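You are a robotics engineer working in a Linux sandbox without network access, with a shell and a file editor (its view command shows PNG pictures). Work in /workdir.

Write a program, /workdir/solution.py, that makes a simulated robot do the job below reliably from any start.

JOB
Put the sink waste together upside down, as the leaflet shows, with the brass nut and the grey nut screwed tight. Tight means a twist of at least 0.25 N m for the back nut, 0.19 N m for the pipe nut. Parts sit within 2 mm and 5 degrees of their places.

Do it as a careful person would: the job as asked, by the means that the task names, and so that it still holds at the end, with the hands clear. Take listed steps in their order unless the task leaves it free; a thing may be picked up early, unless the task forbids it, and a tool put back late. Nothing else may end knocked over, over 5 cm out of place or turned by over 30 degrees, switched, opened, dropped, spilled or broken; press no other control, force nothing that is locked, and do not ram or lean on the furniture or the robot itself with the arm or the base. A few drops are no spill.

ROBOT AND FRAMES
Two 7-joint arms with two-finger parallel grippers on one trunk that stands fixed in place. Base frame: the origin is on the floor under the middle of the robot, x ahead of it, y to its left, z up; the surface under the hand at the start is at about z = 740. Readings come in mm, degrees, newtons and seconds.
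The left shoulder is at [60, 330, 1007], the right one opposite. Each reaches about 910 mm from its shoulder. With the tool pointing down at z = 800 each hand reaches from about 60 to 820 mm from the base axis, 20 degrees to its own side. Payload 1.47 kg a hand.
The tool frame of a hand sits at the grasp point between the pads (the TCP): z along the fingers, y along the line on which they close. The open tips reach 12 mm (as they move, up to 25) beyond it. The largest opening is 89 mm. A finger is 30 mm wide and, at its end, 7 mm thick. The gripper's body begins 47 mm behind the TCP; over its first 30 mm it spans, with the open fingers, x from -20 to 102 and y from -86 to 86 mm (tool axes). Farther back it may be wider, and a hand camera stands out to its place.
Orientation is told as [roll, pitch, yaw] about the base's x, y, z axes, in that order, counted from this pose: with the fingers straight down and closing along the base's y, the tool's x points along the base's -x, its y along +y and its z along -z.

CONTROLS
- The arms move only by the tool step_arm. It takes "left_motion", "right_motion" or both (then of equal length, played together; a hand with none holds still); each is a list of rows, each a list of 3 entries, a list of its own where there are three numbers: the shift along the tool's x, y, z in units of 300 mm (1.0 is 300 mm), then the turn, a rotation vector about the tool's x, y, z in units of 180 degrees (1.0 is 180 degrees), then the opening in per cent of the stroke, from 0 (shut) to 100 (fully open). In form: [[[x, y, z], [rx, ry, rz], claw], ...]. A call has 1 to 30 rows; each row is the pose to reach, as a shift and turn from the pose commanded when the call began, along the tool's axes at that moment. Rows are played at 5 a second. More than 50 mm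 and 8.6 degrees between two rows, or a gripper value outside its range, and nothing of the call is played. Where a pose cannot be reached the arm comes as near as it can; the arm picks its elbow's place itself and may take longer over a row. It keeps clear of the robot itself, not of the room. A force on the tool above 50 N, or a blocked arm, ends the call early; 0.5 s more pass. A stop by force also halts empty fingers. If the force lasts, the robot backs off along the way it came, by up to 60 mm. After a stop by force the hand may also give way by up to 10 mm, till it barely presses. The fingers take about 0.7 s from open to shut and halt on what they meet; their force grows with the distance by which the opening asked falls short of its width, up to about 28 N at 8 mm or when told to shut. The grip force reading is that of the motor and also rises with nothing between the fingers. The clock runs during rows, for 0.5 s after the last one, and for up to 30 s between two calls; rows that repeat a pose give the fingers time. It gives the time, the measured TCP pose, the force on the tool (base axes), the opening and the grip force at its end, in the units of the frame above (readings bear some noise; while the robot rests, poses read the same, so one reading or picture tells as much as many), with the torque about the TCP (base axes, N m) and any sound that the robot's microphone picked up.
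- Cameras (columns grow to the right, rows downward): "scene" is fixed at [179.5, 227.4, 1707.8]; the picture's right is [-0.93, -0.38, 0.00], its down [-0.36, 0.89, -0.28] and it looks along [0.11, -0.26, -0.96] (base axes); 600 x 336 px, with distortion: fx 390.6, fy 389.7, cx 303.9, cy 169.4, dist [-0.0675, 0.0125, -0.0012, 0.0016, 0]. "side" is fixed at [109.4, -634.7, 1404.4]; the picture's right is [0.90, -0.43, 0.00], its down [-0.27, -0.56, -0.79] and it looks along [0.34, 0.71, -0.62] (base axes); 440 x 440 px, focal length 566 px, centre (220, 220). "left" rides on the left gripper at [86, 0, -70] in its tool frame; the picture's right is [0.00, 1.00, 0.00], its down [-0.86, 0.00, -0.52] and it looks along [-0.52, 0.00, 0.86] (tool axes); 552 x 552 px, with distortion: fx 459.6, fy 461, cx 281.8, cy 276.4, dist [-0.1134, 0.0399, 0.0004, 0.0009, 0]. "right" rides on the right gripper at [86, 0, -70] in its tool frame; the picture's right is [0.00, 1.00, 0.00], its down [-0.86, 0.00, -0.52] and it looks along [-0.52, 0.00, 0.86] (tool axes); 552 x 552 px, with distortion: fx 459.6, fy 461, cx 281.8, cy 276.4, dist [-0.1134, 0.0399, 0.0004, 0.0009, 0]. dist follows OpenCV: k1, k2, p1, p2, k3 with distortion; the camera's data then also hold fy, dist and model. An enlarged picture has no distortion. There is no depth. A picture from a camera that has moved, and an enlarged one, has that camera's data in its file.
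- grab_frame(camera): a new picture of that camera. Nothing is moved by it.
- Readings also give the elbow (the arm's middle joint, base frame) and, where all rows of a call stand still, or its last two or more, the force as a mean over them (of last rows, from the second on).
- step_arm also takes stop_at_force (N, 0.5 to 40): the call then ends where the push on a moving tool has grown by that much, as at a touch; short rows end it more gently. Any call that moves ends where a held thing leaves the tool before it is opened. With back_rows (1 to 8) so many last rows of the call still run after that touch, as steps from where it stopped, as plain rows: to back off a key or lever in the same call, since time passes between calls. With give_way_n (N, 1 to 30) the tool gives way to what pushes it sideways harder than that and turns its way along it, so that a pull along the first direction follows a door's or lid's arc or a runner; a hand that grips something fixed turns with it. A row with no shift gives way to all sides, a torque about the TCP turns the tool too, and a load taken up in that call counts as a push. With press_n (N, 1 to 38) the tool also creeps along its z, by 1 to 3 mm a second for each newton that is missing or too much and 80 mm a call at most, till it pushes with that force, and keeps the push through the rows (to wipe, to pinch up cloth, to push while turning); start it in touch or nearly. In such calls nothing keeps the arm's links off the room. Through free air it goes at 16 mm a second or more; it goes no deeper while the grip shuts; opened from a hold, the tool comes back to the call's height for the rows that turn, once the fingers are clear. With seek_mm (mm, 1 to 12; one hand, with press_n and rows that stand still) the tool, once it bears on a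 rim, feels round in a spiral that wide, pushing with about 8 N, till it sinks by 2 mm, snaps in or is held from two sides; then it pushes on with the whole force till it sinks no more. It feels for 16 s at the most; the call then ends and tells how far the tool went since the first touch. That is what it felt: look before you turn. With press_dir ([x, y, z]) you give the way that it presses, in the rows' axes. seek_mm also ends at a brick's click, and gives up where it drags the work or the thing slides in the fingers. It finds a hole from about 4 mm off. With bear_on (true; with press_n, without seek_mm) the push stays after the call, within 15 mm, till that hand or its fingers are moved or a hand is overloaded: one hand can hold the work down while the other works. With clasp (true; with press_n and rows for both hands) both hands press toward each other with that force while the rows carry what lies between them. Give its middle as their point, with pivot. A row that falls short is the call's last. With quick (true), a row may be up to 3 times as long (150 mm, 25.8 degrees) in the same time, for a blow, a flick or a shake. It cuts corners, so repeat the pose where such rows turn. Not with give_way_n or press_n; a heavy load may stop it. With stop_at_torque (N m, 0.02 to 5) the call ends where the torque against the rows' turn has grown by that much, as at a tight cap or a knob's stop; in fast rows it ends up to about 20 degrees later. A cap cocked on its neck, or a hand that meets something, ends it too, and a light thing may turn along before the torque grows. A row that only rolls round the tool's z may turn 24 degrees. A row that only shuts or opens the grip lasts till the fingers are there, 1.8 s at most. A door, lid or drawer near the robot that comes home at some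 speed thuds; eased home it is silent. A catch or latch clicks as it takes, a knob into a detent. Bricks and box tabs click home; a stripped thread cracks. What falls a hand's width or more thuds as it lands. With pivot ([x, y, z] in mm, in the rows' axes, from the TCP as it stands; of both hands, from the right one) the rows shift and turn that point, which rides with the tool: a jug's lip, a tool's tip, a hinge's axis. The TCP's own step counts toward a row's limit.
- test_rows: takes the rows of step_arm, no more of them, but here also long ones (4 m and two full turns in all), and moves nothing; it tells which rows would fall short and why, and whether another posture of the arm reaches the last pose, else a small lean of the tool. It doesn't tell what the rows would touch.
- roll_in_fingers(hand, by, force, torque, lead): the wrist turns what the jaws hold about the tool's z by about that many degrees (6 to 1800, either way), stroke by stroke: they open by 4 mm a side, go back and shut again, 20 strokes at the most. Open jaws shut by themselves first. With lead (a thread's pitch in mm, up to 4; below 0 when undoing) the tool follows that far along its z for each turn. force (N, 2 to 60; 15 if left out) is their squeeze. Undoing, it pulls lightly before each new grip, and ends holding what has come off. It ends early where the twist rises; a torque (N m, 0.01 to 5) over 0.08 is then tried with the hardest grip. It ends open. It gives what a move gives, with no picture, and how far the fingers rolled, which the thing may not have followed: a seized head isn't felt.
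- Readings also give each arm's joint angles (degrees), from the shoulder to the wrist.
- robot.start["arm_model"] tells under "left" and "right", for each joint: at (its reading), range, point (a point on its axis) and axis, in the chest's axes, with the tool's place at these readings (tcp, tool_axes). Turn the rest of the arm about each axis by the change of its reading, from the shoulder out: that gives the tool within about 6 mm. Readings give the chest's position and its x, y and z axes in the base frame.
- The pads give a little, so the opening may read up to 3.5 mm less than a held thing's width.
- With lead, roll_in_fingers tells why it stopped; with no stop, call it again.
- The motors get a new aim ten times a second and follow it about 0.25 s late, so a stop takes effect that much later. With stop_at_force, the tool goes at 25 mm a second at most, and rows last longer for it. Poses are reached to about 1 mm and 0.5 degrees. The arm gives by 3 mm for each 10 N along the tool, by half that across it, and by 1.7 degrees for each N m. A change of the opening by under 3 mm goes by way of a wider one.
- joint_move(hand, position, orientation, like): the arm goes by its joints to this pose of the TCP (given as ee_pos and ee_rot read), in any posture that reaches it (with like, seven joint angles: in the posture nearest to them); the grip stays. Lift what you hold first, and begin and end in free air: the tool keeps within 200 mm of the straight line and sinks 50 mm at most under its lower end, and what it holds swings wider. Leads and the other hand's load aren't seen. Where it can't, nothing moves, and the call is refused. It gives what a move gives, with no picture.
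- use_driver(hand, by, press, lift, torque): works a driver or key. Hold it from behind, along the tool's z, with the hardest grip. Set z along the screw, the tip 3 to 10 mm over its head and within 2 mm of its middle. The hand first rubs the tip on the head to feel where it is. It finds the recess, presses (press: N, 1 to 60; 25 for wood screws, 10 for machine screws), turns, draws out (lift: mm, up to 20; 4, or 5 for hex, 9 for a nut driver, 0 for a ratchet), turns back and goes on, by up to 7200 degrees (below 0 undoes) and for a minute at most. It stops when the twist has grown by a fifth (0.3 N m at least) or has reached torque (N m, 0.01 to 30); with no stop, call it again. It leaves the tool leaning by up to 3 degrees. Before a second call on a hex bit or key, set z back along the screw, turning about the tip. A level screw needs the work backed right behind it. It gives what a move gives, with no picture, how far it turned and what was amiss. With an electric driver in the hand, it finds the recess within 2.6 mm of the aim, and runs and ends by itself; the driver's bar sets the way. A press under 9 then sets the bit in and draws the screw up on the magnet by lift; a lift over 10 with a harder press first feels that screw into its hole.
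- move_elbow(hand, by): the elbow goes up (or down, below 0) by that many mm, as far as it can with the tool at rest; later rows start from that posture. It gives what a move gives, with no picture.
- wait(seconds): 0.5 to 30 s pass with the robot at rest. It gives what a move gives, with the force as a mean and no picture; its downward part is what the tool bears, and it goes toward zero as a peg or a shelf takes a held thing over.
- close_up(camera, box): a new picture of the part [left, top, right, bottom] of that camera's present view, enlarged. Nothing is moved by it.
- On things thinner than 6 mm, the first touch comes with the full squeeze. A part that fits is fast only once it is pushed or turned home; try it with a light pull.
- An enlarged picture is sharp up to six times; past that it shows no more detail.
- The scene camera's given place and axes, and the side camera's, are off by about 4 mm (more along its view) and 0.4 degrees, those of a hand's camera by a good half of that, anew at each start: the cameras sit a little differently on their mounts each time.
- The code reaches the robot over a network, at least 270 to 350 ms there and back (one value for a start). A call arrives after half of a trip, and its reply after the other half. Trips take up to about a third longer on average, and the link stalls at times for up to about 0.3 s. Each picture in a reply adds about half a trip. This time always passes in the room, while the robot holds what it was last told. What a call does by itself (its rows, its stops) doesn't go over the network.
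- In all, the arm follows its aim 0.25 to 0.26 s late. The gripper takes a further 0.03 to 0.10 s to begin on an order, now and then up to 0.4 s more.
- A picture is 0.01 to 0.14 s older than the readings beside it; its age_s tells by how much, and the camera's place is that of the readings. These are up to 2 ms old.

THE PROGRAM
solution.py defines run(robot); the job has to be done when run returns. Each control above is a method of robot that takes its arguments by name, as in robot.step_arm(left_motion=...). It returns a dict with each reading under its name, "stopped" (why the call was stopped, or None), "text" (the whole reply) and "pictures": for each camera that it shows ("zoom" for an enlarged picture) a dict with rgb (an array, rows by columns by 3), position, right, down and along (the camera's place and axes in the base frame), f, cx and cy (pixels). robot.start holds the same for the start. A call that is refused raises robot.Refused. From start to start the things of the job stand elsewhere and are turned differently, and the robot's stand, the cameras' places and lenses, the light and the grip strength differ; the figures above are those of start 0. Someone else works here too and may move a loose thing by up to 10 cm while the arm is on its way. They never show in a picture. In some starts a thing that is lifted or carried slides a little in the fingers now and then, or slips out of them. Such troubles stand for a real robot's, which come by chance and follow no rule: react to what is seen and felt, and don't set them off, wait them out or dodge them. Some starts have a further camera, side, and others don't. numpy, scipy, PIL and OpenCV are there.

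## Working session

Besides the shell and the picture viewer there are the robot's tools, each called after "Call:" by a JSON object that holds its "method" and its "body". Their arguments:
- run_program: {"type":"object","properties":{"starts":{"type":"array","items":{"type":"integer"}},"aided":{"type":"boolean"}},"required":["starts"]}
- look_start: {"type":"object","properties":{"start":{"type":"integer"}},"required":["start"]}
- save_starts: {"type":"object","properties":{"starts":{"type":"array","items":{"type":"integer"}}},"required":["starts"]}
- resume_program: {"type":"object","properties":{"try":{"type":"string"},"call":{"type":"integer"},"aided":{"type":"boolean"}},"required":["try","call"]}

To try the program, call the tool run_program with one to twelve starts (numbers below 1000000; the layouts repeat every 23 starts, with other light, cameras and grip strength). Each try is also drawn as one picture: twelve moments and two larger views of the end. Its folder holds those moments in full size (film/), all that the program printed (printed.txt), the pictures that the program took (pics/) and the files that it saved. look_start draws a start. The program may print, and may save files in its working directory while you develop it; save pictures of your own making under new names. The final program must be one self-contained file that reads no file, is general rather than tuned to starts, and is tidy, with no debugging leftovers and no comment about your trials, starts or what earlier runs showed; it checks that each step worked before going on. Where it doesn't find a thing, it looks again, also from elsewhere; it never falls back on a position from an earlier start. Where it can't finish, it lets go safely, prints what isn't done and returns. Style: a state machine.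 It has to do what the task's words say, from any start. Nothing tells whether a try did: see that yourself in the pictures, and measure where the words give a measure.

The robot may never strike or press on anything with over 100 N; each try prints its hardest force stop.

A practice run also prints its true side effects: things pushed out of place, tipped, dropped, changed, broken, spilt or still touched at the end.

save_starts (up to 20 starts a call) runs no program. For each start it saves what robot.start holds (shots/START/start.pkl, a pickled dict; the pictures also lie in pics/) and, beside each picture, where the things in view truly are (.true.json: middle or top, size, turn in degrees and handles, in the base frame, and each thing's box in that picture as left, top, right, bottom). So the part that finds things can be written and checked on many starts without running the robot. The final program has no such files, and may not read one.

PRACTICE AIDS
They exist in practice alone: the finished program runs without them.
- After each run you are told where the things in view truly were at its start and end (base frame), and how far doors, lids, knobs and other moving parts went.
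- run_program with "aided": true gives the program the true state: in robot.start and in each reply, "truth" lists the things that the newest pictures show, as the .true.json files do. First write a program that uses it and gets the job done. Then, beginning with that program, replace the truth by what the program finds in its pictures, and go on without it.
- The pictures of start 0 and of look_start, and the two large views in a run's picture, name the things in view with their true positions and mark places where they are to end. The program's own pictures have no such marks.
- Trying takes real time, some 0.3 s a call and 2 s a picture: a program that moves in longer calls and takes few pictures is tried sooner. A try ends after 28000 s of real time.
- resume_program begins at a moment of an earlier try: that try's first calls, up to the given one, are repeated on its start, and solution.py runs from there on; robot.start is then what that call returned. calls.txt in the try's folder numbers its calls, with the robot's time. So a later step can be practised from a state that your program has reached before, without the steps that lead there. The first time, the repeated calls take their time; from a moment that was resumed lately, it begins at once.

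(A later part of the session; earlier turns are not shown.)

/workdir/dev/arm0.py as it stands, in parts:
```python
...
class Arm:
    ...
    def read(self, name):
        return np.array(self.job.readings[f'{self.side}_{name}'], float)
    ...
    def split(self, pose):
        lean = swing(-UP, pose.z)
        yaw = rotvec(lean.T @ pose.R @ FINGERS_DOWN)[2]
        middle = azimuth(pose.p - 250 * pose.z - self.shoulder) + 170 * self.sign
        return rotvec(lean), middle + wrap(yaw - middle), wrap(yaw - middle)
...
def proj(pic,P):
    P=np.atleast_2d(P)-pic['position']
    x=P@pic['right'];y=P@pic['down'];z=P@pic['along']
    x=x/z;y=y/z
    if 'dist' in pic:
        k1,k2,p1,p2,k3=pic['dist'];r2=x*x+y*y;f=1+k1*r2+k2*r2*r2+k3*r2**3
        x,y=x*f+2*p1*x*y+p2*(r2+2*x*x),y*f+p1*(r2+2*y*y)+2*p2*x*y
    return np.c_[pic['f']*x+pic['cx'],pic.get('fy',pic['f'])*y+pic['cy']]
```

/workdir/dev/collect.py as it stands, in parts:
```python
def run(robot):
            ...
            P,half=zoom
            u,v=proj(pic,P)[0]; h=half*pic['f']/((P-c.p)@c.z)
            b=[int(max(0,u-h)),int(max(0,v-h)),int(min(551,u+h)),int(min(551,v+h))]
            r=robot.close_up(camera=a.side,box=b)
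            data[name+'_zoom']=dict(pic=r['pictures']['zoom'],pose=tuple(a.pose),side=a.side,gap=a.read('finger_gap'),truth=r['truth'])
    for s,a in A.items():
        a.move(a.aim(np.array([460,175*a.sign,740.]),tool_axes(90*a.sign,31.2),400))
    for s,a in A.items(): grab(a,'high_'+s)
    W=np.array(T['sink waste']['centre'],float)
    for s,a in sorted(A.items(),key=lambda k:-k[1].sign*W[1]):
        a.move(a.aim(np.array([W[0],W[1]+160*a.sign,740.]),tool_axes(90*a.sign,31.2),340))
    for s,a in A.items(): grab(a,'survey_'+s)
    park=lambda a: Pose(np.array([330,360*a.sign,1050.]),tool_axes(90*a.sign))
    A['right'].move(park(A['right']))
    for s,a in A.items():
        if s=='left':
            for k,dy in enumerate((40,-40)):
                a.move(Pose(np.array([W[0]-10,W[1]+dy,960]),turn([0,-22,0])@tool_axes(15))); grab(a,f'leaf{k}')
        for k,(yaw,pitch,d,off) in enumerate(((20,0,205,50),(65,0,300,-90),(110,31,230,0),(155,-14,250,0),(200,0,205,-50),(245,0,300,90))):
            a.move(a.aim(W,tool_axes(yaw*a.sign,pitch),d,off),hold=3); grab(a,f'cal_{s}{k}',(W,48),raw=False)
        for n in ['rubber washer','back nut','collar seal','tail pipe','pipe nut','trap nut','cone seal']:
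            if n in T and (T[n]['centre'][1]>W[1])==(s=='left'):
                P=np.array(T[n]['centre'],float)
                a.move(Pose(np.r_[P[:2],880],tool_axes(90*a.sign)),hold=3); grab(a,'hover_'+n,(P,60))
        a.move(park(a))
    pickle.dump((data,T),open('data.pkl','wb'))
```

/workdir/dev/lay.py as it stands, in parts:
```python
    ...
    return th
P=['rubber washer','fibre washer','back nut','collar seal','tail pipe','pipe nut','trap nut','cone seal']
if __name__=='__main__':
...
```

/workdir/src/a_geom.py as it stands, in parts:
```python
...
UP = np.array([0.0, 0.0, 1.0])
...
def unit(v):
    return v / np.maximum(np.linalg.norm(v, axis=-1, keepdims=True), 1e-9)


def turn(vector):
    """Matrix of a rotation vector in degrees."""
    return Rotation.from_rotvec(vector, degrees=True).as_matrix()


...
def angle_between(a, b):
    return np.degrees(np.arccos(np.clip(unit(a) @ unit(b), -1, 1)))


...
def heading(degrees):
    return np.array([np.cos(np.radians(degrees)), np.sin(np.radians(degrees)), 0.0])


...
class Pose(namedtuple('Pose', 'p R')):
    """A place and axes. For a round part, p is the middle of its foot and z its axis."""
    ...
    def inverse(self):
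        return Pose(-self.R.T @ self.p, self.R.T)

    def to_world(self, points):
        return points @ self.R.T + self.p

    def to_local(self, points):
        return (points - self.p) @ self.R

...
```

View /workdir/view/a.png

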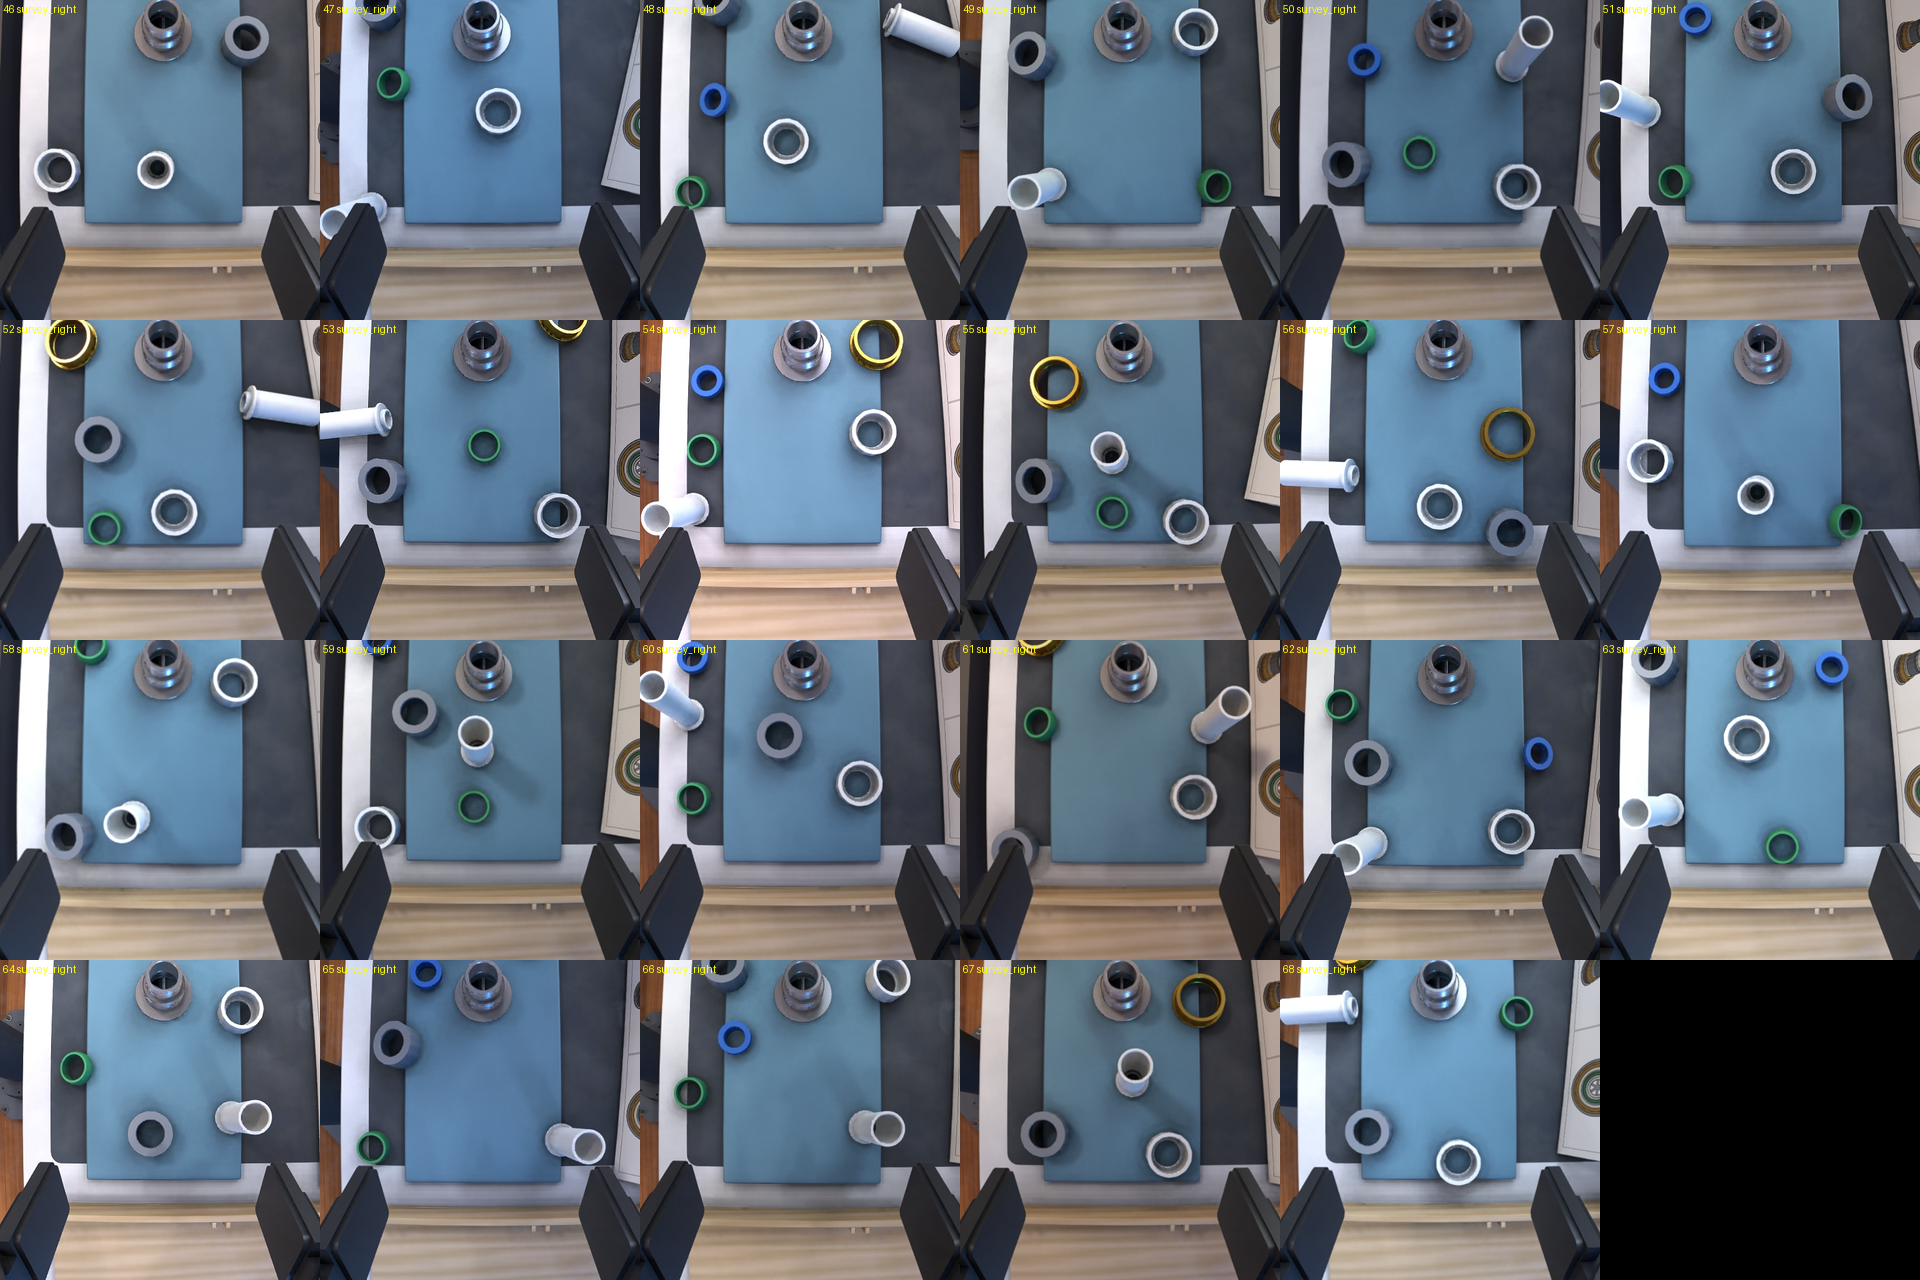

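```bash
cd /workdir; cat > src/b_model.py <<'EOF'
# ---------------------------------------------------------------- the parts

class Part:
    """A round part, given by its section: (radius, height) corners, anticlockwise.

    colour is the middle and the spread of (log red/green, log blue/green, log brightness);
    grip is the radius that the pads take and the height of the fingertips above the foot.
    """

    def __init__(self, name, section, colour, grip, faint=()):
        self.name = name
        self.section = np.array(section, float)
        self.colour = np.array(colour, float)
        self.grip_radius, self.grip_height = grip
        self.radius, self.height = self.section.max(0)
        self.rims = np.delete(self.section, list(faint), 0)
        self.faces = [(a, b) for a, b in zip(self.section, np.roll(self.section, -1, 0))
                      if np.linalg.norm(b - a) > 1.9]
        mask = np.zeros((int(self.height * 10) + 21, int(self.radius * 10) + 21), np.uint8)
        cv2.fillPoly(mask, [np.round(self.section * 10 + [0, 10]).astype(np.int32)], 1)
        self.solid = cv2.erode(mask, np.ones((5, 5), np.uint8)) > 0
        self.sketches = {}

    def middle(self, pose):
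        return pose.p + pose.z * self.height / 2

    def centred(self, middle, axis):
        return Pose.along(middle - axis * self.height / 2, axis)

    def lowest(self, pose):
        """The height of the part's lowest point."""
        r, z = self.section.T
        return pose.p[2] + (z * pose.z[2] - r * np.hypot(*pose.z[:2])).min()

    def hides(self, points, eye):
        """Which points the part hides from the eye (all in the part's own frame)."""
        reach = np.r_[np.arange(0.4, 4, 0.4), np.arange(4, 2 * self.radius + self.height, 1.2)]
        ray = unit(eye - points)
        ahead = (([0, 0, self.height / 2] - points) * ray).sum(1) - np.hypot(self.radius, self.height / 2)
        start = points + ray * np.maximum(ahead, 0)[:, None]
        x, y, z = (start[:, k, None] + ray[:, k, None] * reach for k in range(3))
        i = np.clip(z * 10 + 10.5, 0, self.solid.shape[0] - 1).astype(int)
        j = np.minimum(np.hypot(x, y) * 10 + 0.5, self.solid.shape[1] - 1).astype(int)
        return self.solid[i, j].any(1)

    def edges(self, eye, spacing):
        """Points and tangents of the rims and outlines that the eye sees."""
        points, tangents = [], []
        for r, z in self.rims:
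            t = np.linspace(0, 2 * np.pi, int(2 * np.pi * r / spacing), endpoint=False) + z
            points.append(np.c_[r * np.cos(t), r * np.sin(t), z + 0 * t])
            tangents.append(np.c_[-np.sin(t), np.cos(t), 0 * t])
        for a, b in self.faces:
            dr, dz = unit(b - a)
            if dz < 0.8:
                continue
            cosine = (dz * a[0] + dr * (eye[2] - a[1])) / (dz * np.hypot(*eye[:2]) + 1e-6)
            if abs(cosine) < 0.9:
                r, z = np.linspace(a, b, int(2 * (b[1] - a[1]) / spacing) + 3)[1:-1].T
                for t in np.arctan2(eye[1], eye[0]) + np.arccos(cosine) * np.array([-1, 1]):
                    points.append(np.c_[r * np.cos(t), r * np.sin(t), z])
                    tangents.append(np.tile([dr * np.cos(t), dr * np.sin(t), dz], (len(r), 1)))
        points, tangents = np.vstack(points), np.vstack(tangents)
        seen = ~self.hides(points, eye)
        return points[seen], tangents[seen]

    def surface(self, spacing):
        """Points spread over the part's faces, with their normals."""
        points, normals = [], []
        for a, b in self.faces:
            dr, dz = unit(b - a)
            count = int(np.linalg.norm(b - a) / spacing) + 1
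            for r, z in a + (b - a) * (np.arange(count)[:, None] + 0.5) / count:
                t = np.linspace(0, 2 * np.pi, int(2 * np.pi * r / spacing), endpoint=False) + z
                points.append(np.c_[r * np.cos(t), r * np.sin(t), z + 0 * t])
                normals.append(np.c_[dz * np.cos(t), dz * np.sin(t), 0 * t - dr])
        return np.vstack(points), np.vstack(normals)

    def sketch(self, pose, eye):
        """A few edge points, their tangents and a few face points, as the eye sees the part."""
        towards = eye - self.middle(pose)
        slant = 4 * round(angle_between(pose.z, towards) / 4)
        if slant not in self.sketches:
            far = turn([0, slant, 0]) @ UP * 300 + [0, 0, self.height / 2]
            points, tangents = self.edges(far, 5.0)
            faces, normals = self.surface(5.0)
            faces = faces[((unit(far - faces) * normals).sum(1) > 0.3) & ~self.hides(faces, far)]
            some = np.linspace(0, len(points) - 1, 90).astype(int)
            self.sketches[slant] = points[some], tangents[some], faces[np.linspace(0, len(faces) - 1, 40).astype(int)]
        side = unit(np.cross(pose.z, towards + 1e-3 * pose.R[:, 0]))
        axes = np.array([np.cross(side, pose.z), side, pose.z])
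        points, tangents, faces = self.sketches[slant]
        return pose.p + points @ axes, tangents @ axes, pose.p + faces @ axes


def washer(thickness):
    return [(26.4, 0), (33.5, 0), (34, .5), (34, thickness - .5), (33.5, thickness), (26.4, thickness),
            (25.6, thickness - .8), (25.6, .8)]


ANY = [(0, 0, 0), (9, 9, 9)]
WASTE = Part('sink waste', [
    (20, 0), (36.5, 0), (37, .5), (37, 2.5), (36.5, 3), (24.5, 3), (24.5, 12), (25, 12), (25, 25.2), (24.2, 26),
    (20.3, 26), (20.3, 34), (21, 34), (21, 45.2), (20.15, 46), (17.15, 46), (16.25, 45.1), (16.25, 26), (20, 26)],
    ANY, (25, 12), faint=(0, 1, 6, 7, 11, 12, 18))
RUBBER = Part('rubber washer', washer(5), ANY, (34, 0.5))
FIBRE = Part('fibre washer', washer(4), ANY, (34, 0.5))
BACK_NUT = Part('back nut', [
    (26.4, 0), (33.5, 0), (34, .5), (34, 2), (33.5, 2.5), (30.5, 2.5), (30.5, 14.5), (30.2, 15), (26.4, 15),
    (25.4, 14), (25.4, 1)], ANY, (31, 5.5), faint=(5, 6))
SEAL = Part('collar seal', [
    (12.9, 0), (15.3, 0), (15.9, .6), (15.9, 7), (19.8, 7), (20.3, 7.5), (20.3, 14.5), (19.8, 15), (13.7, 15),
    (12.9, 14.2)], ANY, (20.3, 9))
PIPE = Part('tail pipe', [
    (10.2, 0), (11.9, 0), (12.5, .6), (12.5, 7), (20, 7), (20.3, 7.4), (20.3, 9.6), (20, 10), (16, 10), (16, 94.5),
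    (15.5, 95), (13.7, 95), (13, 94.2), (13, 10), (9.5, 10), (9.5, .7)], ANY, (16, 65), faint=(13, 14))
PIPE_NUT = Part('pipe nut', [
    (22.3, 0), (26.2, 0), (26.5, .5), (26.5, 25.5), (26.2, 26), (17.2, 26), (16.4, 25.2), (16.4, 23), (21.5, 23),
    (21.5, .8)], ANY, (26.5, 18), faint=(1, 3))
TRAP_NUT = Part('trap nut', [
    (17.2, 0), (26.2, 0), (26.5, .5), (26.5, 19.5), (26.2, 20), (22.4, 20), (21.55, 19.2), (21.55, 3), (17.2, 3),
    (16.4, 2.2), (16.4, .8)], ANY, (26.5, 14), faint=(1, 3))
CONE = Part('cone seal', [(17, 0), (20.3, 0), (20.9, .6), (20.9, 8), (19.05, 14), (16.25, 14), (16.25, .8)],
            ANY, (20.9, 3.5), faint=(1, 3))
PARTS = [WASTE, RUBBER, FIBRE, BACK_NUT, SEAL, PIPE, PIPE_NUT, TRAP_NUT, CONE]

# ---------------------------------------------------------------- the hand

FULL_GAP = 89.0
CAMERA = Pose(np.array([86.0, 0, -70]), np.array([[0, -0.855, -0.518], [1, 0, 0], [0, -0.518, 0.855]]))


def tip_reach(gap):
    """How far the fingertips reach beyond the TCP."""
    return np.sqrt(55 ** 2 - (gap / 2 - 8) ** 2) - 30


def finger_boxes(gap):
    """Lower and upper corners, in the tool's frame, of boxes round the two fingers."""
    tip, boxes = tip_reach(gap), []
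    for front, back, inner, outer in ((0, 5, 0, 9), (5, 40, 0, 14), (40, 52, 0, 26), (52, 85, 0, 42)):
        for y in (gap / 2 + np.array([inner, outer]), -gap / 2 - np.array([outer, inner])):
            boxes.append([(-15.5, y[0], tip - back), (15.5, y[1], tip - front)])
    return np.array(boxes)


EOF
cat > src/c_vision.py <<'EOF'
# ---------------------------------------------------------------- pictures

class View:
    """A picture from a hand's camera, with the pose of the camera and of the fingers before it."""

    def __init__(self, picture, hand, gap, mount):
        self.rgb = picture['rgb']
        self.tones = np.sqrt(self.rgb.astype(np.float32) + 4) * 16
        axes = Rotation.from_matrix(np.c_[picture['right'], picture['down'], picture['along']]).as_matrix()
        self.camera = hand @ mount @ hand.inverse() @ Pose(np.array(picture['position'], float), axes)
        self.eye = self.camera.p
        self.hand, self.fingers = hand, finger_boxes(gap)
        self.focal = np.array([picture['f'], picture.get('fy', picture['f'])], float)
        self.centre = np.array([picture['cx'], picture['cy']], float)
        self.distortion = picture.get('dist', np.zeros(5))
        self.plans = {}

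    def project(self, points):
        q = self.camera.to_local(points)
        x, y = np.moveaxis(q[..., :2] / np.maximum(q[..., 2:], 1.0), -1, 0)
        k1, k2, p1, p2, k3 = self.distortion
        r2 = np.minimum(x * x + y * y, 1.5)
        gain = 1 + r2 * (k1 + r2 * (k2 + r2 * k3))
        return np.stack([x * gain + 2 * p1 * x * y + p2 * (r2 + 2 * x * x),
                         y * gain + p1 * (r2 + 2 * y * y) + 2 * p2 * x * y], -1) * self.focal + self.centre

    def scale(self, point):
        """Pixels per mm at a point."""
        return self.focal[0] / max(self.camera.to_local(point)[2], 20.0)

    def shows(self, points, others=()):
        """Which points are in the picture and hidden neither by the fingers nor by the other parts."""
        pixels = self.project(points)
        seen = ((pixels > 2) & (pixels < np.array(self.rgb.shape[1::-1]) - 3)).all(-1)
        eye = self.hand.to_local(self.eye)
        rays = self.hand.to_local(points) - eye + 1e-6
        for low, high in self.fingers:
            a, b = (low - 0.8 - eye) / rays, (high + 0.8 - eye) / rays
            seen &= np.minimum(a, b).max(-1) > np.minimum(np.maximum(a, b).min(-1), 1.0)
        for part, pose in others:
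            seen[seen] = ~part.hides(pose.to_local(points[seen]), pose.to_local(self.eye))
        return seen

    def sample(self, image, pixels):
        pixels = pixels.astype(np.float32)
        return cv2.remap(image, pixels[..., 0], pixels[..., 1], cv2.INTER_LINEAR, borderMode=cv2.BORDER_REPLICATE)

    def plan(self, level):
        """The picture laid on the level plane at that height, in cells of 2 mm.

        Gives the cells' places, their colours, which of them are seen and the edges in 8 directions.
        """
        if level not in self.plans:
            drop = self.eye[2] - level
            middle = self.eye + self.camera.z * drop / max(-self.camera.z[2], 0.5)
            steps = np.arange(-2 * int(0.4 * drop + 25), 2 * int(0.4 * drop + 25))
            grid = np.dstack(np.meshgrid(middle[0] + steps, middle[1] + steps, [level])).astype(np.float32)
            pixels = self.project(grid)
            blur = max(0.4 * self.scale(middle), 0.3)
            tones = cv2.GaussianBlur(self.sample(cv2.GaussianBlur(self.tones, None, blur), pixels), None, 0.6)
            dx, dy = (cv2.Sobel(tones, cv2.CV_32F, k, 1 - k, scale=0.125) for k in (1, 0))
            xx, yy, xy = (dx * dx).sum(2), (dy * dy).sum(2), (dx * dy).sum(2)
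            weight = 1 / (xx + yy + 36)
            cells = grid[::2, ::2]
            seen = self.shows(cells)
            edges = []
            for twice in np.arange(8) * np.pi / 4:
                along = ((yy - xx) * np.cos(twice) - 2 * xy * np.sin(twice)) * weight
                edges.append(cv2.dilate(np.maximum(along, 0).astype(np.float32) ** 3, np.ones((3, 3)))[::2, ::2] * seen)
            edges = np.array(edges)
            self.plans[level] = cells, self.sample(self.rgb, pixels[::2, ::2]), seen, edges - np.roll(edges, 4, 0) / 2
        return self.plans[level]


def shades(rgb):
    r, g, b = np.moveaxis(np.log(rgb.astype(np.float32) + 6), -1, 0)
    return np.stack([r - g, b - g, np.maximum(np.maximum(r, g), b)], -1)


def likeness(part, rgb):
    """From 0 to 1: how well these colours suit the part."""
    return 1 / (1 + ((((shades(rgb) - part.colour[0]) / part.colour[1]) ** 2).sum(-1) / 2) ** 2)


def measure(view, part, pose, span, others):
    """Looks across each edge of the part for edges in the picture, up to span mm away.

    Gives their offsets in mm, their strengths, and the change of offset with a shift of each point.
    """
    points, tangents = part.edges(pose.to_local(view.eye), 2.0)
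    points, tangents = pose.to_world(points), tangents @ pose.R.T
    seen = view.shows(points, others)
    points, tangents = points[seen], tangents[seen]
    if len(points) < 20:
        return None
    scale, pixels = view.scale(part.middle(pose)), view.project(points)
    along = unit(view.project(points + 0.1 * tangents) - pixels)
    normal = along[:, ::-1] * [-1, 1]
    step = 0.5 if span * scale < 12 else 1.0
    reach = np.ceil(span * scale / step) + 4
    offsets = np.arange(-reach, reach + 1) * step
    lines = pixels[:, None] + offsets[:, None] * normal[:, None]
    profile = sum(view.sample(view.tones, lines + k * scale * along[:, None]) for k in (-0.6, -0.2, 0.2, 0.6)) / 4
    profile = cv2.GaussianBlur(profile, (5, 1), 0.5 / step, sigmaY=0.01)
    slope = np.linalg.norm(profile[:, 2:] - profile[:, :-2], axis=2) / (2 * step)
    before, here, after = slope[:, :-2], slope[:, 1:-1], slope[:, 2:]
    peak = (here > before) & (here >= after)
    where = (offsets[2:-2] + peak * step / 2 * (before - after) / np.minimum(before - 2 * here + after, -1e-6)) / scale
    strength = peak * here ** 2 / (here ** 2 + 25)
    best = np.argsort(-strength, axis=1)[:, :6]
    change = np.stack([((view.project(points + 0.1 * e) - pixels) * normal).sum(1) for e in np.eye(3)], 1)
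    return np.take_along_axis(where, best, 1), np.take_along_axis(strength, best, 1), change / (0.1 * scale), points


def fit(views, part, pose, spans=(4, 2, 1), others=(), upright=False):
    """Moves the part until its edges lie on those of the pictures. Gives the pose and a score from 0 to 1."""
    for span in spans:
        found = [m for m in (measure(view, part, pose, span, others) for view in views) if m]
        if not found:
            return pose, 0.0
        where, strength, change, points = map(np.vstack, zip(*found))
        middle = part.middle(pose)
        tilts = np.cross(points - middle, change) @ pose.R[:, :2] / 25
        jacobian = np.c_[change, tilts * (not upright)]
        move = np.zeros(5)
        for sigma in np.geomspace(span / 2, max(0.15, span / 8), 12):
            error = where - (jacobian @ move)[:, None]
            weight = strength * np.exp(-0.5 * (error / sigma) ** 2)
            normal = (jacobian.T * weight.sum(1)) @ jacobian + 0.05 * np.eye(5)
            move += np.linalg.solve(normal, jacobian.T @ (weight * error).sum(1))
        pose = part.centred(middle + move[:3], turn(np.degrees(pose.R[:, :2] @ move[3:] / 25)) @ pose.z)
    sigma = max(0.25, 0.6 / views[0].scale(middle))
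    return pose, (strength * np.exp(-0.5 * (error / sigma) ** 2)).max(1).mean()


def colour_match(view, part, pose, others=()):
    """How well the colour suits the part, and the share of the part that is in sight."""
    faces = part.sketch(pose, view.eye)[2]
    seen = view.shows(faces, others)
    if not seen.any():
        return 0.0, 0.0
    return likeness(part, view.sample(view.rgb, view.project(faces[seen])[None])).mean(), seen.mean()


def leaning(*tilts):
    """Axes all round, for pairs of a tilt and a count."""
    return [turn(heading(a) * tilt) @ UP for tilt, count in tilts for a in np.arange(count) * 360 / count]


STANDING = leaning((0, 1))
PROPPED = leaning((0, 1), (13, 6), (26, 12))
LYING = leaning((93, 48))


def search(view, part, axes, ground, count=3):
    """The places in a picture that look most like the part resting with one of these axes."""
    rise = -part.lowest(part.centred(np.zeros(3), axes[0]))
    level = 5 * round((ground + rise) / 5)
    cells, rgb, seen, edges = view.plan(level)
    size, rim = int(np.clip(400 / rise, 12, 40)), 45
    layers = np.concatenate([edges / 90, (likeness(part, rgb) * seen)[None] / 60]).astype(np.float32)
    layers = np.pad(layers, ((0, 0), (rim, rim + size), (rim, rim + size)))
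    windows = np.lib.stride_tricks.sliding_window_view(layers, (size, size), (1, 2))
    busy = cv2.blur(np.maximum(edges, 0).max(0), (35, 35)) * cv2.blur(likeness(part, rgb) * seen, (35, 35))
    hits = []
    for i in range(0, len(cells), size):
        for j in range(0, len(cells), size):
            if busy[i:i + size, j:j + size].max() < 0.004:
                continue
            corner, best = cells[i, j], (0,)
            middle = corner + [size, size, 0]
            for axis in axes:
                points, tangents, faces = part.sketch(part.centred(middle, axis), view.eye)
                rays = np.vstack([points, faces, points + tangents]) - view.eye
                marks = (view.eye + rays * (level - view.eye[2]) / rays[:, 2:] - middle)[:, :2]
                run = marks[130:] - marks[:90]
                layer = np.r_[np.round(np.arctan2(run[:, 1], run[:, 0]) * 8 / np.pi).astype(int) % 8, [8] * 40]
                dj, di = np.clip(np.round(marks[:130] / 2), -rim, rim).astype(int).T + rim
                score = windows[layer, i + di, j + dj].sum(0)
                if score.max() > best[0]:
                    down, right = np.unravel_index(score.argmax(), score.shape)
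                    best = score.max(), corner + [2 * right, 2 * down, 0], axis
            if best[0] > 0:
                hits.append(best)
    chosen = []
    for _, middle, axis in sorted(hits, key=lambda hit: -hit[0]):
        if len(chosen) < count and all(np.linalg.norm(middle - part.middle(pose)) > 12 for pose in chosen):
            chosen.append(part.centred(middle, axis))
    return chosen


EOF
cat > dev/vlib.py <<'EOF'
import pickle,glob,sys,time,os
src=''.join(open(f).read() for f in sorted(glob.glob('/workdir/src/[a-c]_*.py')))
exec(src)
ID=Pose(np.zeros(3),np.eye(3))
def load(s):
    return pickle.load(open(glob.glob(f'/workdir/runs/01[567]_start{s}/data.pkl')[0],'rb'))
def mkview(e,mount=ID): return View(e['pic'],Pose(*e['pose']),float(e['gap']),mount)
BY={p.name:p for p in PARTS}
def overlay(view,items,up=2,fingers=False):
    im=cv2.resize(view.rgb,None,fx=up,fy=up,interpolation=cv2.INTER_CUBIC)
    for k,(part,pose) in enumerate(items):
        pts,_=part.edges(pose.to_local(view.eye),1.5); pts=pose.to_world(pts); pts=pts[view.shows(pts,items[:k]+items[k+1:])]
        for u,v in (view.project(pts)+.5)*up-.5: cv2.circle(im,(int(u*16),int(v*16)),14,(255,0,255),-1,cv2.LINE_AA,4)
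    if fingers:
        for lo,hi in view.fingers:
            c=np.array([[x,y,z] for x in (lo[0],hi[0]) for y in (lo[1],hi[1]) for z in (lo[2],hi[2])])
            if view.camera.to_local(view.hand.to_world(c))[:,2].min()<5: continue
            h=cv2.convexHull((view.project(view.hand.to_world(c))*up).astype(np.int32)); cv2.polylines(im,[h],True,(255,255,0))
    return im
def imsave(f,ims,cols):
    h=max(i.shape[0] for i in ims);w=max(i.shape[1] for i in ims)
    M=np.zeros((h*((len(ims)+cols-1)//cols),w*cols,3),np.uint8)
    for k,i in enumerate(ims): M[k//cols*h:k//cols*h+i.shape[0],k%cols*w:k%cols*w+i.shape[1]]=i
    cv2.imwrite(f,M[...,::-1])
EOF
cat > dev/t2.py <<'EOF'
exec(open('/workdir/dev/vlib.py').read())
cols={p.name:[] for p in PARTS}; cols['board']=[]
poses={}
for s in range(46,69):
    d,T=load(s)
    for key in ('survey_left','survey_right','high_left','high_right'):
        v=mkview(d[key])
        W=np.array(T['sink waste']['centre'],float)
        g=np.array([[x,y,-23] for x in (-60,0,60) for y in range(-220,130,20)])+W; g=g[v.shows(g)]
        b=np.median(shades(v.sample(v.rgb,v.project(g)[None]))[0],0); cols['board'].append(b)
        for p in PARTS:
            t=T[p.name]; c=np.array(t['centre'],float)
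            if (s,p.name) not in poses:
                if not v.shows(c+np.array([[40,40,0],[-40,40,0],[40,-40,0],[-40,-40,0]])).all(): continue
                tilt=t['tilt']; sg=np.sign(c[0]-W[0])
                axes=[turn(UP*a)@turn([0,sg*tilt,0])@UP for a in ((-20,-10,0,10,20) if tilt>50 else (0,))]
                poses[s,p.name]=max((fit([v],p,p.centred(c,a)) for a in axes),key=lambda r:r[1])[0]
            pose,sc=fit([v],p,poses[s,p.name])
            f=p.sketch(pose,v.eye)[2]
            if v.shows(f).all():
                sh=shades(v.sample(v.rgb,v.project(f)[None]))[0]
                cols[p.name].append((sh,b,sc,np.linalg.norm(p.middle(pose)-c),abs(angle_between(pose.z,UP)-t['tilt'])))
np.set_printoptions(precision=2,suppress=True,linewidth=200)
B=np.array(cols['board']);print('board',np.percentile(B,[0,5,50,95,100],axis=0).T)
for p in PARTS:
    L=cols[p.name]; A=np.vstack([l[0] for l in L]); R=np.vstack([l[0]-l[1] for l in L]); M=np.array([np.median(l[0],0) for l in L])
    print(p.name,len(L),'score',np.percentile([l[2] for l in L],[0,10,50,100]),'err',np.percentile([l[3] for l in L],[50,90,100]),'tilt',np.percentile([l[4] for l in L],[50,90,100]))
    print('   abs 10/50/90',*np.percentile(A,[10,50,90],axis=0).T,' med min/max',*np.percentile(M,[0,100],axis=0).T)
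    print('   rel',*np.percentile(R,[10,50,90],axis=0).T)
d,T=load(48);v=mkview(d['survey_right']);v2=mkview(d['hover_tail pipe'])
imsave('view/a.png',[overlay(x,[(p,fit([x],p,poses[48,p.name])[0]) for p in PARTS if (48,p.name) in poses],1.5,True) for x in (v,v2)],2)
EOF
time python3 dev/t2.py
```

```text
board [[-0.37 -0.36 -0.32 -0.26 -0.22]
 [ 0.1   0.12  0.18  0.24  0.26]
 [ 4.79  4.86  5.06  5.25  5.35]]
sink waste 34 score [0.3  0.42 0.6  0.67] err [ 4.71  8.06 20.34] tilt [0.65 5.77 9.46]
   abs 10/50/90 [-0.16  0.    0.06] [-0.01  0.09  0.19] [3.91 4.71 5.43]  med min/max [-0.1   0.07] [-0.01  0.18] [4.44 5.35]
   rel [0.16 0.31 0.36] [-0.18 -0.09  0.01] [-1.11 -0.32  0.35]
rubber washer 46 score [0.65 0.7  0.74 0.78] err [3.39 4.81 7.53] tilt [2.11 4.27 7.14]
   abs 10/50/90 [-0.08 -0.04  0.02] [0.06 0.11 0.16] [3.89 4.09 4.29]  med min/max [-0.1   0.04] [0.02 0.19] [3.81 4.38]
   rel [0.26 0.29 0.32] [-0.1  -0.07 -0.04] [-1.06 -0.93 -0.81]
fibre washer 44 score [0.68 0.68 0.7  0.75] err [3.47 5.2  6.31] tilt [1.61 3.66 7.37]
   abs 10/50/90 [0.64 0.69 0.74] [-0.17 -0.13 -0.06] [5.06 5.21 5.36]  med min/max [0.64 0.76] [-0.21 -0.05] [4.91 5.46]
   rel [0.99 1.01 1.04] [-0.32 -0.3  -0.28] [0.06 0.2  0.28]
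back nut 50 score [0.27 0.48 0.65 0.74] err [ 3.98 18.16 36.06] tilt [ 1.52  8.27 24.17]
   abs 10/50/90 [0.06 0.25 0.3 ] [-1.   -0.85 -0.55] [4.04 4.68 5.15]  med min/max [-0.27  0.3 ] [-0.99  0.16] [4.09 5.41]
   rel [0.37 0.57 0.62] [-1.17 -1.04 -0.73] [-0.99 -0.33  0.11]
collar seal 50 score [0.25 0.33 0.7  0.79] err [ 4.5  21.92 36.86] tilt [ 1.37 12.7  20.48]
   abs 10/50/90 [-0.73 -0.57 -0.45] [0.51 0.58 0.73] [4.34 5.2  5.43]  med min/max [-0.68 -0.46] [0.48 0.65] [4.24 5.55]
   rel [-0.4  -0.26 -0.14] [0.34 0.4  0.54] [-0.74  0.2   0.31]
tail pipe 30 score [0.36 0.56 0.69 0.82] err [ 3.38  8.97 11.03] tilt [0.32 1.71 4.64]
   abs 10/50/90 [-0.11 -0.03  0.02] [0.   0.06 0.17] [4.36 5.03 5.43]  med min/max [-0.14  0.04] [0.01 0.18] [4.43 5.46]
   rel [0.2  0.27 0.31] [-0.17 -0.12 -0.01] [-0.68 -0.    0.33]
pipe nut 43 score [0.28 0.62 0.68 0.79] err [ 4.14  7.19 26.13] tilt [ 0.76  8.16 11.01]
   abs 10/50/90 [-0.27 -0.08 -0.03] [0.09 0.14 0.31] [4.02 4.98 5.19]  med min/max [-0.23  0.  ] [0.06 0.3 ] [4.44 5.28]
   rel [0.04 0.25 0.28] [-0.09 -0.06  0.11] [-1.04 -0.08  0.05]
trap nut 43 score [0.32 0.44 0.64 0.71] err [ 5.17 11.75 16.95] tilt [ 1.46 13.33 21.52]
   abs 10/50/90 [-0.12 -0.03  0.01] [0.01 0.07 0.17] [4.58 5.09 5.56]  med min/max [-0.14  0.04] [0.   0.17] [4.66 5.56]
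   rel [0.2  0.27 0.3 ] [-0.17 -0.12 -0.02] [-0.51 -0.04  0.44]
cone seal 43 score [0.09 0.44 0.82 0.91] err [ 3.77 12.47 57.79] tilt [ 1.2  15.78 27.93]
   abs 10/50/90 [-1.   -0.72 -0.57] [-0.34 -0.26 -0.04] [4.09 4.8  5.13]  med min/max [-0.94 -0.35] [-0.38  0.14] [4.17 5.27]
   rel [-0.69 -0.4  -0.27] [-0.52 -0.45 -0.23] [-0.99 -0.27  0.01]
real	0m41.070s
user	0m37.394s
sys	0m0.793s
```

View /workdir/view/a.png

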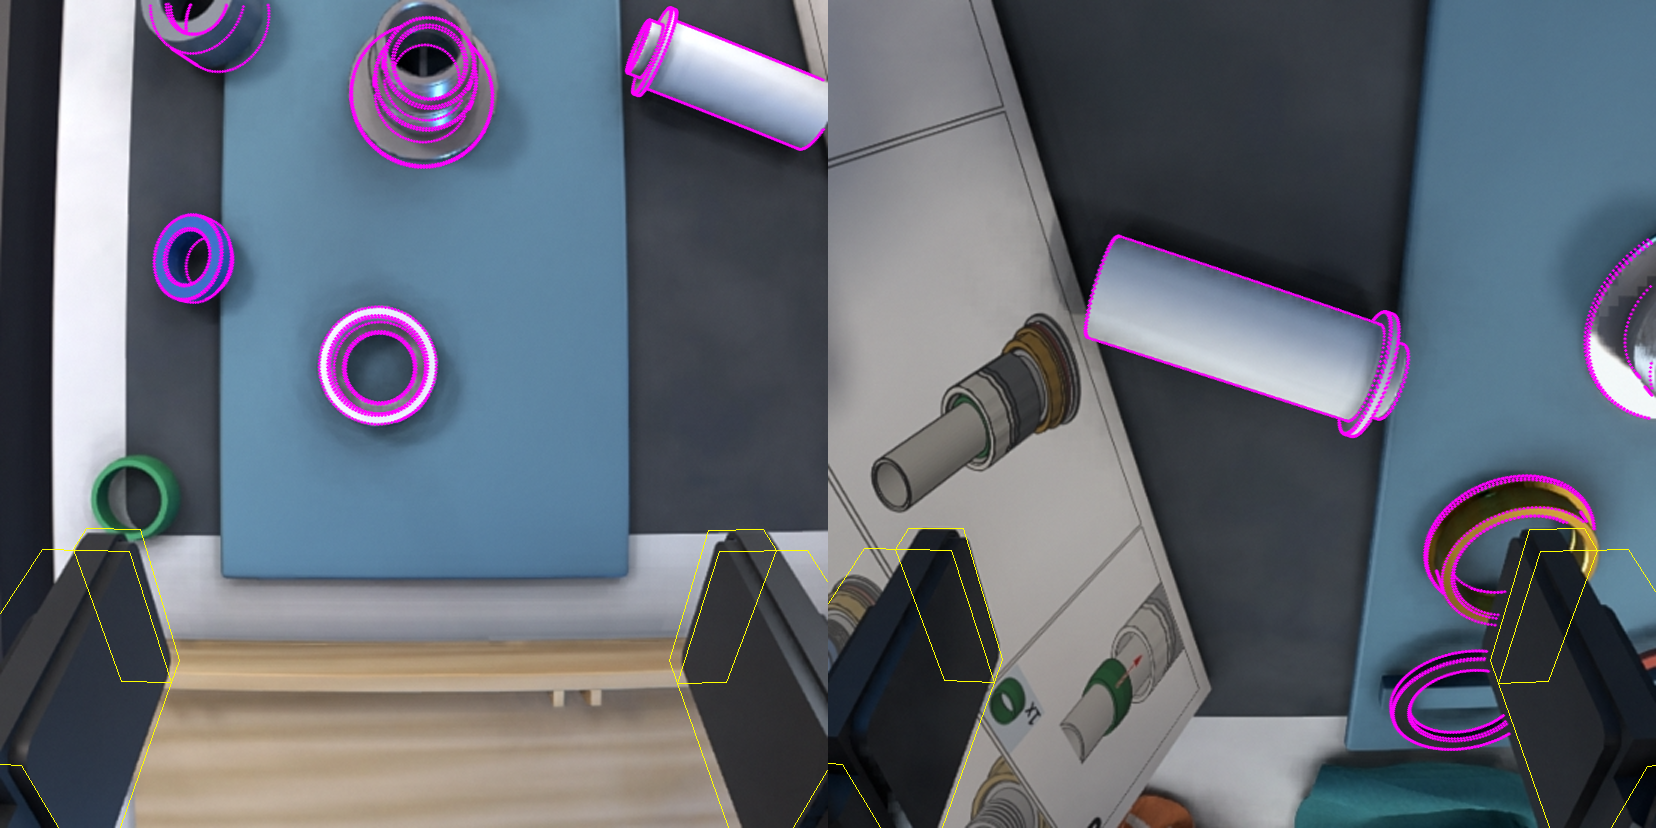

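```bash
cd /workdir; python3 - <<'EOF'
s=open('src/b_model.py').read()
s=s.replace("ANY = [(0, 0, 0), (9, 9, 9)]\n","""CHROME = (-0.02, 0.09, 4.8), (0.15, 0.13, 0.8)
BLACK = (-0.04, 0.11, 4.05), (0.1, 0.1, 0.3)
RED = (0.69, -0.13, 5.1), (0.15, 0.15, 0.5)
BRASS = (0.22, -0.8, 4.7), (0.15, 0.3, 0.8)
BLUE = (-0.6, 0.6, 5.0), (0.2, 0.15, 0.7)
WHITE = (-0.04, 0.07, 5.2), (0.12, 0.12, 0.5)
GREY = (-0.1, 0.16, 4.75), (0.13, 0.12, 0.5)
GREEN = (-0.75, -0.24, 4.7), (0.25, 0.14, 0.6)

""")
for c in ('CHROME','BLACK','RED','BRASS','BLUE','WHITE','GREY','WHITE','GREEN'): s=s.replace('ANY',c,1)
open('src/b_model.py','w').write(s)
s=open('src/c_vision.py').read()
s=s.replace("""        move = np.zeros(5)
""","""        if span > 2.5:
            sight = unit(middle - views[0].eye)
            jacobian = jacobian - np.outer(change @ sight, np.r_[sight, 0, 0])
        damping = np.diag([1, 1, 1, 4, 4]) * (0.05 if span < 1.5 else 0.002 * span ** 2 * len(points))
        move = np.zeros(5)
""").replace("+ 0.05 * np.eye(5)","+ damping").replace("(weight * error).sum(1))","(weight * error).sum(1) - damping @ move)")
s=s.replace("""        if span > 2.5:
            sight = unit(middle - views[0].eye)
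            jacobian = jacobian - np.outer(change @ sight, np.r_[sight, 0, 0])
        damping = np.diag([1, 1, 1, 4, 4]) * (0.05 if span < 1.5 else 0.002 * span ** 2 * len(points))
""","""        damping = np.eye(5) * len(points) * 1e-4 * span ** 3
""").replace("spans=(4, 2, 1)","spans=(4, 2.5, 1.5, 1)")
open('src/c_vision.py','w').write(s)
EOF
cat > dev/t3.py <<'EOF'
exec(open('/workdir/dev/vlib.py').read())
from multiprocessing import Pool
cv2.setNumThreads(1)
def job(s):
    d,T=load(s); out=[]
    for key in sys.argv[1].split(','):
      for k2 in [k for k in d if k.startswith(key) and 'zoom' not in k]:
        v=mkview(d[k2])
        for p in PARTS:
            t0=time.time()
            t=T[p.name]; c=np.array(t['centre'],float)
            fam=[STANDING] if p is WASTE else [STANDING,LYING] if p is PIPE else [PROPPED]
            res=[]
            for f in fam:
                for q in search(v,p,f,746):
                    pose,sc=fit([v],p,q,upright=p is WASTE); cm,share=colour_match(v,p,pose)
                    res.append((sc,cm,share,np.linalg.norm(p.middle(pose)-c),abs(angle_between(pose.z,UP)-t['tilt']),p.lowest(pose),np.linalg.norm((p.middle(pose)-c)[:2]),*p.middle(pose)[:2]))
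            vis=v.shows(c+np.array([[x,y,z] for x in (-25,0,25) for y in (-25,0,25) for z in ((-40,40) if p is PIPE and t['tilt']<9 else (0,))])).mean()
            out.append((s,k2,p.name,vis,res,time.time()-t0))
    return out
if __name__=='__main__':
    with Pool(2) as P: R=sum(P.map(job,range(46,69)),[])
    pickle.dump(R,open('/tmp/R.pkl','wb'))
EOF
cat > dev/t3r.py <<'EOF'
import pickle,numpy as np
R=pickle.load(open('/tmp/R.pkl','rb'))
np.set_printoptions(precision=2,suppress=True,linewidth=200)
for n in dict.fromkeys(r[2] for r in R):
    rs=[r for r in R if r[2]==n]
    tr=[];fa=[];miss=[]
    for s,k,_,vis,res,t in rs:
        good=[x for x in res if x[6]<14]; bad=[x for x in res if x[6]>30 and x[2]>0.6]
        if vis>0.9:
            if good: tr.append((max(good,key=lambda x:x[0]*x[1]),s,k))
            else: miss.append((s,k))
        fa+=[(x,s,k) for x in bad]
    A=np.array([t[0] for t in tr])
    print(n,'n',len(tr),'miss',miss,'t %.2f'%np.mean([r[5] for r in rs]))
    print('   true edge',np.percentile(A[:,0],[0,10,50]),'col',np.percentile(A[:,1],[0,10,50]),'prod',np.percentile(A[:,0]*A[:,1],[0,10,50]),'err',np.percentile(A[:,3],[50,90,100]),'tilt',np.percentile(A[:,4],[50,90,100]),'low',np.percentile(A[:,5],[0,100]))
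    for x,s,k in sorted(tr,key=lambda t:t[0][0]*t[0][1])[:2]: print('      low true',np.array(x),s,k)
    for x,s,k in sorted(fa,key=lambda t:-t[0][0]*t[0][1])[:3]: print('      false',np.array(x),s,k)
EOF
export OMP_NUM_THREADS=1; time python3 dev/t3.py survey; python3 dev/t3r.py
```

```text
sink waste n 46 miss [] t 1.02
   true edge [0.44 0.51 0.56] col [0.49 0.65 0.74] prod [0.29 0.34 0.41] err [4.21 6.18 7.37] tilt [0. 0. 0.] low [740.75 752.21]
      low true [  0.59   0.49   0.97   3.19   0.   749.88   2.57 528.02 -58.36] 47 survey_right
      low true [  0.45   0.66   0.97   3.44   0.   748.66   3.38 380.84  -6.73] 50 survey_right
      false [   0.24    0.77    1.    210.86    0.    749.68  210.85  258.16 -182.09] 46 survey_right
      false [  0.3    0.61   1.   189.95   0.   749.06 189.95 431.   172.98] 61 survey_left
      false [   0.24    0.75    0.95  227.12    0.    746.74  227.12  258.69 -202.01] 59 survey_right
rubber washer n 23 miss [] t 1.38
   true edge [0.66 0.69 0.73] col [0.59 0.74 0.94] prod [0.41 0.52 0.69] err [3.14 4.65 5.92] tilt [2.95 4.42 7.9 ] low [747.77 759.61]
      low true [  0.7    0.59   1.     2.92   3.12 755.89   1.9  581.86 124.61] 47 survey_left
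      low true [  0.73   0.67   1.     3.14   2.32 752.6    2.74 432.32 173.55] 61 survey_left
      false [  0.38   0.43   1.   191.93  14.86 736.69 191.66 377.11  -9.21] 59 survey_left
      false [  0.34   0.43   1.   193.31  29.15 734.74 193.25 436.51 -13.29] 62 survey_right
      false [   0.14    0.86    1.    374.73   24.73  734.24  374.66  506.38 -191.79] 59 survey_right
fibre washer n 23 miss [] t 0.35
   true edge [0.63 0.65 0.67] col [0.91 0.94 0.99] prod [0.6  0.62 0.66] err [3.17 4.48 4.9 ] tilt [ 6.22 11.52 13.09] low [747.02 758.11]
      low true [  0.65   0.91   1.     3.17  11.11 751.88   2.18 487.18 124.96] 47 survey_left
      low true [  0.66   0.92   1.     4.65  11.62 752.83   3.03 432.82 172.91] 67 survey_left
      false [  0.1    0.15   1.    56.4   27.34 732.73  55.82 302.28 270.22] 52 survey_left
      false [  0.09   0.15   1.    51.19  24.74 734.18  50.56 353.38 264.46] 68 survey_left
      false [   0.21    0.04    0.7   407.56   25.71  733.58  407.48  259.04 -212.52] 56 survey_right
back nut n 26 miss [] t 1.32
   true edge [0.5  0.62 0.66] col [0.44 0.54 0.88] prod [0.28 0.35 0.59] err [3.55 5.73 6.44] tilt [ 1.25  2.71 11.01] low [739.28 752.42]
      low true [  0.64   0.44   1.     6.23   2.83 740.3    2.82 294.9  -44.92] 55 survey_right
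      low true [  0.63   0.53   0.9    3.65   0.26 743.79   0.66 262.4   55.53] 52 survey_right
      false [  0.58   0.04   1.   206.65   5.05 752.73 206.4  431.71 173.31] 61 survey_left
      false [  0.62   0.03   1.    88.39  14.69 749.6   87.78 574.03 124.78] 66 survey_left
      false [  0.43   0.04   1.   199.79  11.22 746.33 199.72 527.1  173.13] 67 survey_left
collar seal n 23 miss [] t 0.65
   true edge [0.46 0.49 0.68] col [0.66 0.73 0.89] prod [0.32 0.45 0.58] err [4.26 5.72 6.68] tilt [ 1.9  28.35 30.16] low [734.61 748.97]
      low true [  0.49   0.66   1.     4.14  28.76 734.61   4.07 406.48 -92.94] 54 survey_right
      low true [  0.51   0.86   1.     5.72  30.16 734.94   5.32 300.84  10.71] 57 survey_right
      false [  0.35   0.05   1.   227.03  13.85 743.18 226.91 528.12 -45.59] 47 survey_right
      false [   0.35    0.04    1.    330.62   14.87  740.32  330.59  546.18 -155.02] 47 survey_right
      false [   0.47    0.03    1.    336.05   15.15  746.99  336.03  521.14 -160.55] 53 survey_right
tail pipe n 19 miss [(53, 'survey_right')] t 7.05
   true edge [0.34 0.53 0.68] col [0.47 0.59 0.75] prod [0.27 0.33 0.44] err [ 4.17  8.31 40.7 ] tilt [ 0.29  1.65 91.34] low [737.78 752.68]
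      low true [   0.34    0.8     1.     40.7    91.34  748.77   12.37  288.22 -162.08] 56 survey_right
      low true [  0.68   0.47   1.     5.26   0.21 752.68   0.66 463.9  -53.35] 50 survey_right
      false [   0.56    0.9     0.9   314.67    1.33  754.53  314.28  225.56 -129.51] 52 survey_right
      false [  0.54   0.93   0.88 271.87  91.06 748.21 271.2  226.68 162.19] 51 survey_left
      false [   0.49    0.99    1.     68.76   90.53  745.74   65.37  224.62 -174.22] 51 survey_right
pipe nut n 22 miss [] t 1.85
   true edge [0.32 0.34 0.57] col [0.36 0.66 0.8 ] prod [0.23 0.25 0.42] err [ 4.21 10.67 11.14] tilt [ 9.34 23.95 25.27] low [731.62 745.13]
      low true [  0.33   0.7    1.     9.75  25.27 735.88   9.5  424.51 -34.25] 66 survey_left
      low true [  0.67   0.36   0.97   5.76   0.29 745.13   2.34 244.22 104.72] 63 survey_right
      false [  0.56   0.76   1.   142.89  15.84 735.88 142.79 430.48 -15.07] 62 survey_left
      false [   0.56    0.76    1.    117.07    3.22  737.39  117.07  580.66 -112.93] 49 survey_left
      false [  0.52   0.8    1.   116.49   2.47 736.59 116.47 381.08 -12.39] 48 survey_left
trap nut n 24 miss [] t 1.02
   true edge [0.35 0.55 0.65] col [0.55 0.74 0.83] prod [0.26 0.36 0.53] err [4.17 7.09 8.89] tilt [ 1.15  1.87 15.97] low [736.22 754.66]
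      low true [  0.35   0.75   1.     5.51  15.97 736.22   4.59 286.36 -96.76] 57 survey_right
      low true [  0.37   0.75   1.     8.89   7.24 741.52   8.27 469.18 -20.36] 58 survey_right
      false [  0.46   0.72   0.93 145.23  19.27 736.62 145.19 527.49 -47.14] 54 survey_right
      false [  0.42   0.71   0.78  69.85  32.02 734.64  69.84 378.19  69.15] 63 survey_left
      false [  0.29   0.99   1.   155.99  24.44 734.04 155.94 235.72  97.49] 63 survey_left
cone seal n 19 miss [] t 0.75
   true edge [0.42 0.49 0.79] col [0.6  0.62 0.79] prod [0.25 0.34 0.59] err [ 3.55  8.15 10.45] tilt [ 4.34 18.21 30.28] low [734.85 749.16]
      low true [  0.42   0.6    1.     5.63  12.39 738.7    5.16 272.46 -75.59] 61 survey_right
      low true [  0.5    0.65   1.    10.45  22.34 739.67   7.88 299.85 -51.21] 62 survey_right
      false [  0.23   0.12   1.   408.56   2.87 739.94 408.56 309.94 333.4 ] 61 survey_left
      false [  0.52   0.02   1.   305.67   4.06 740.73 305.66 394.43 180.9 ] 65 survey_left
      false [   0.59    0.02    1.     78.08    5.78  760.38   76.74  362.23 -133.28] 55 survey_right
real	6m6.850s
user	11m12.553s
sys	0m2.419s
```

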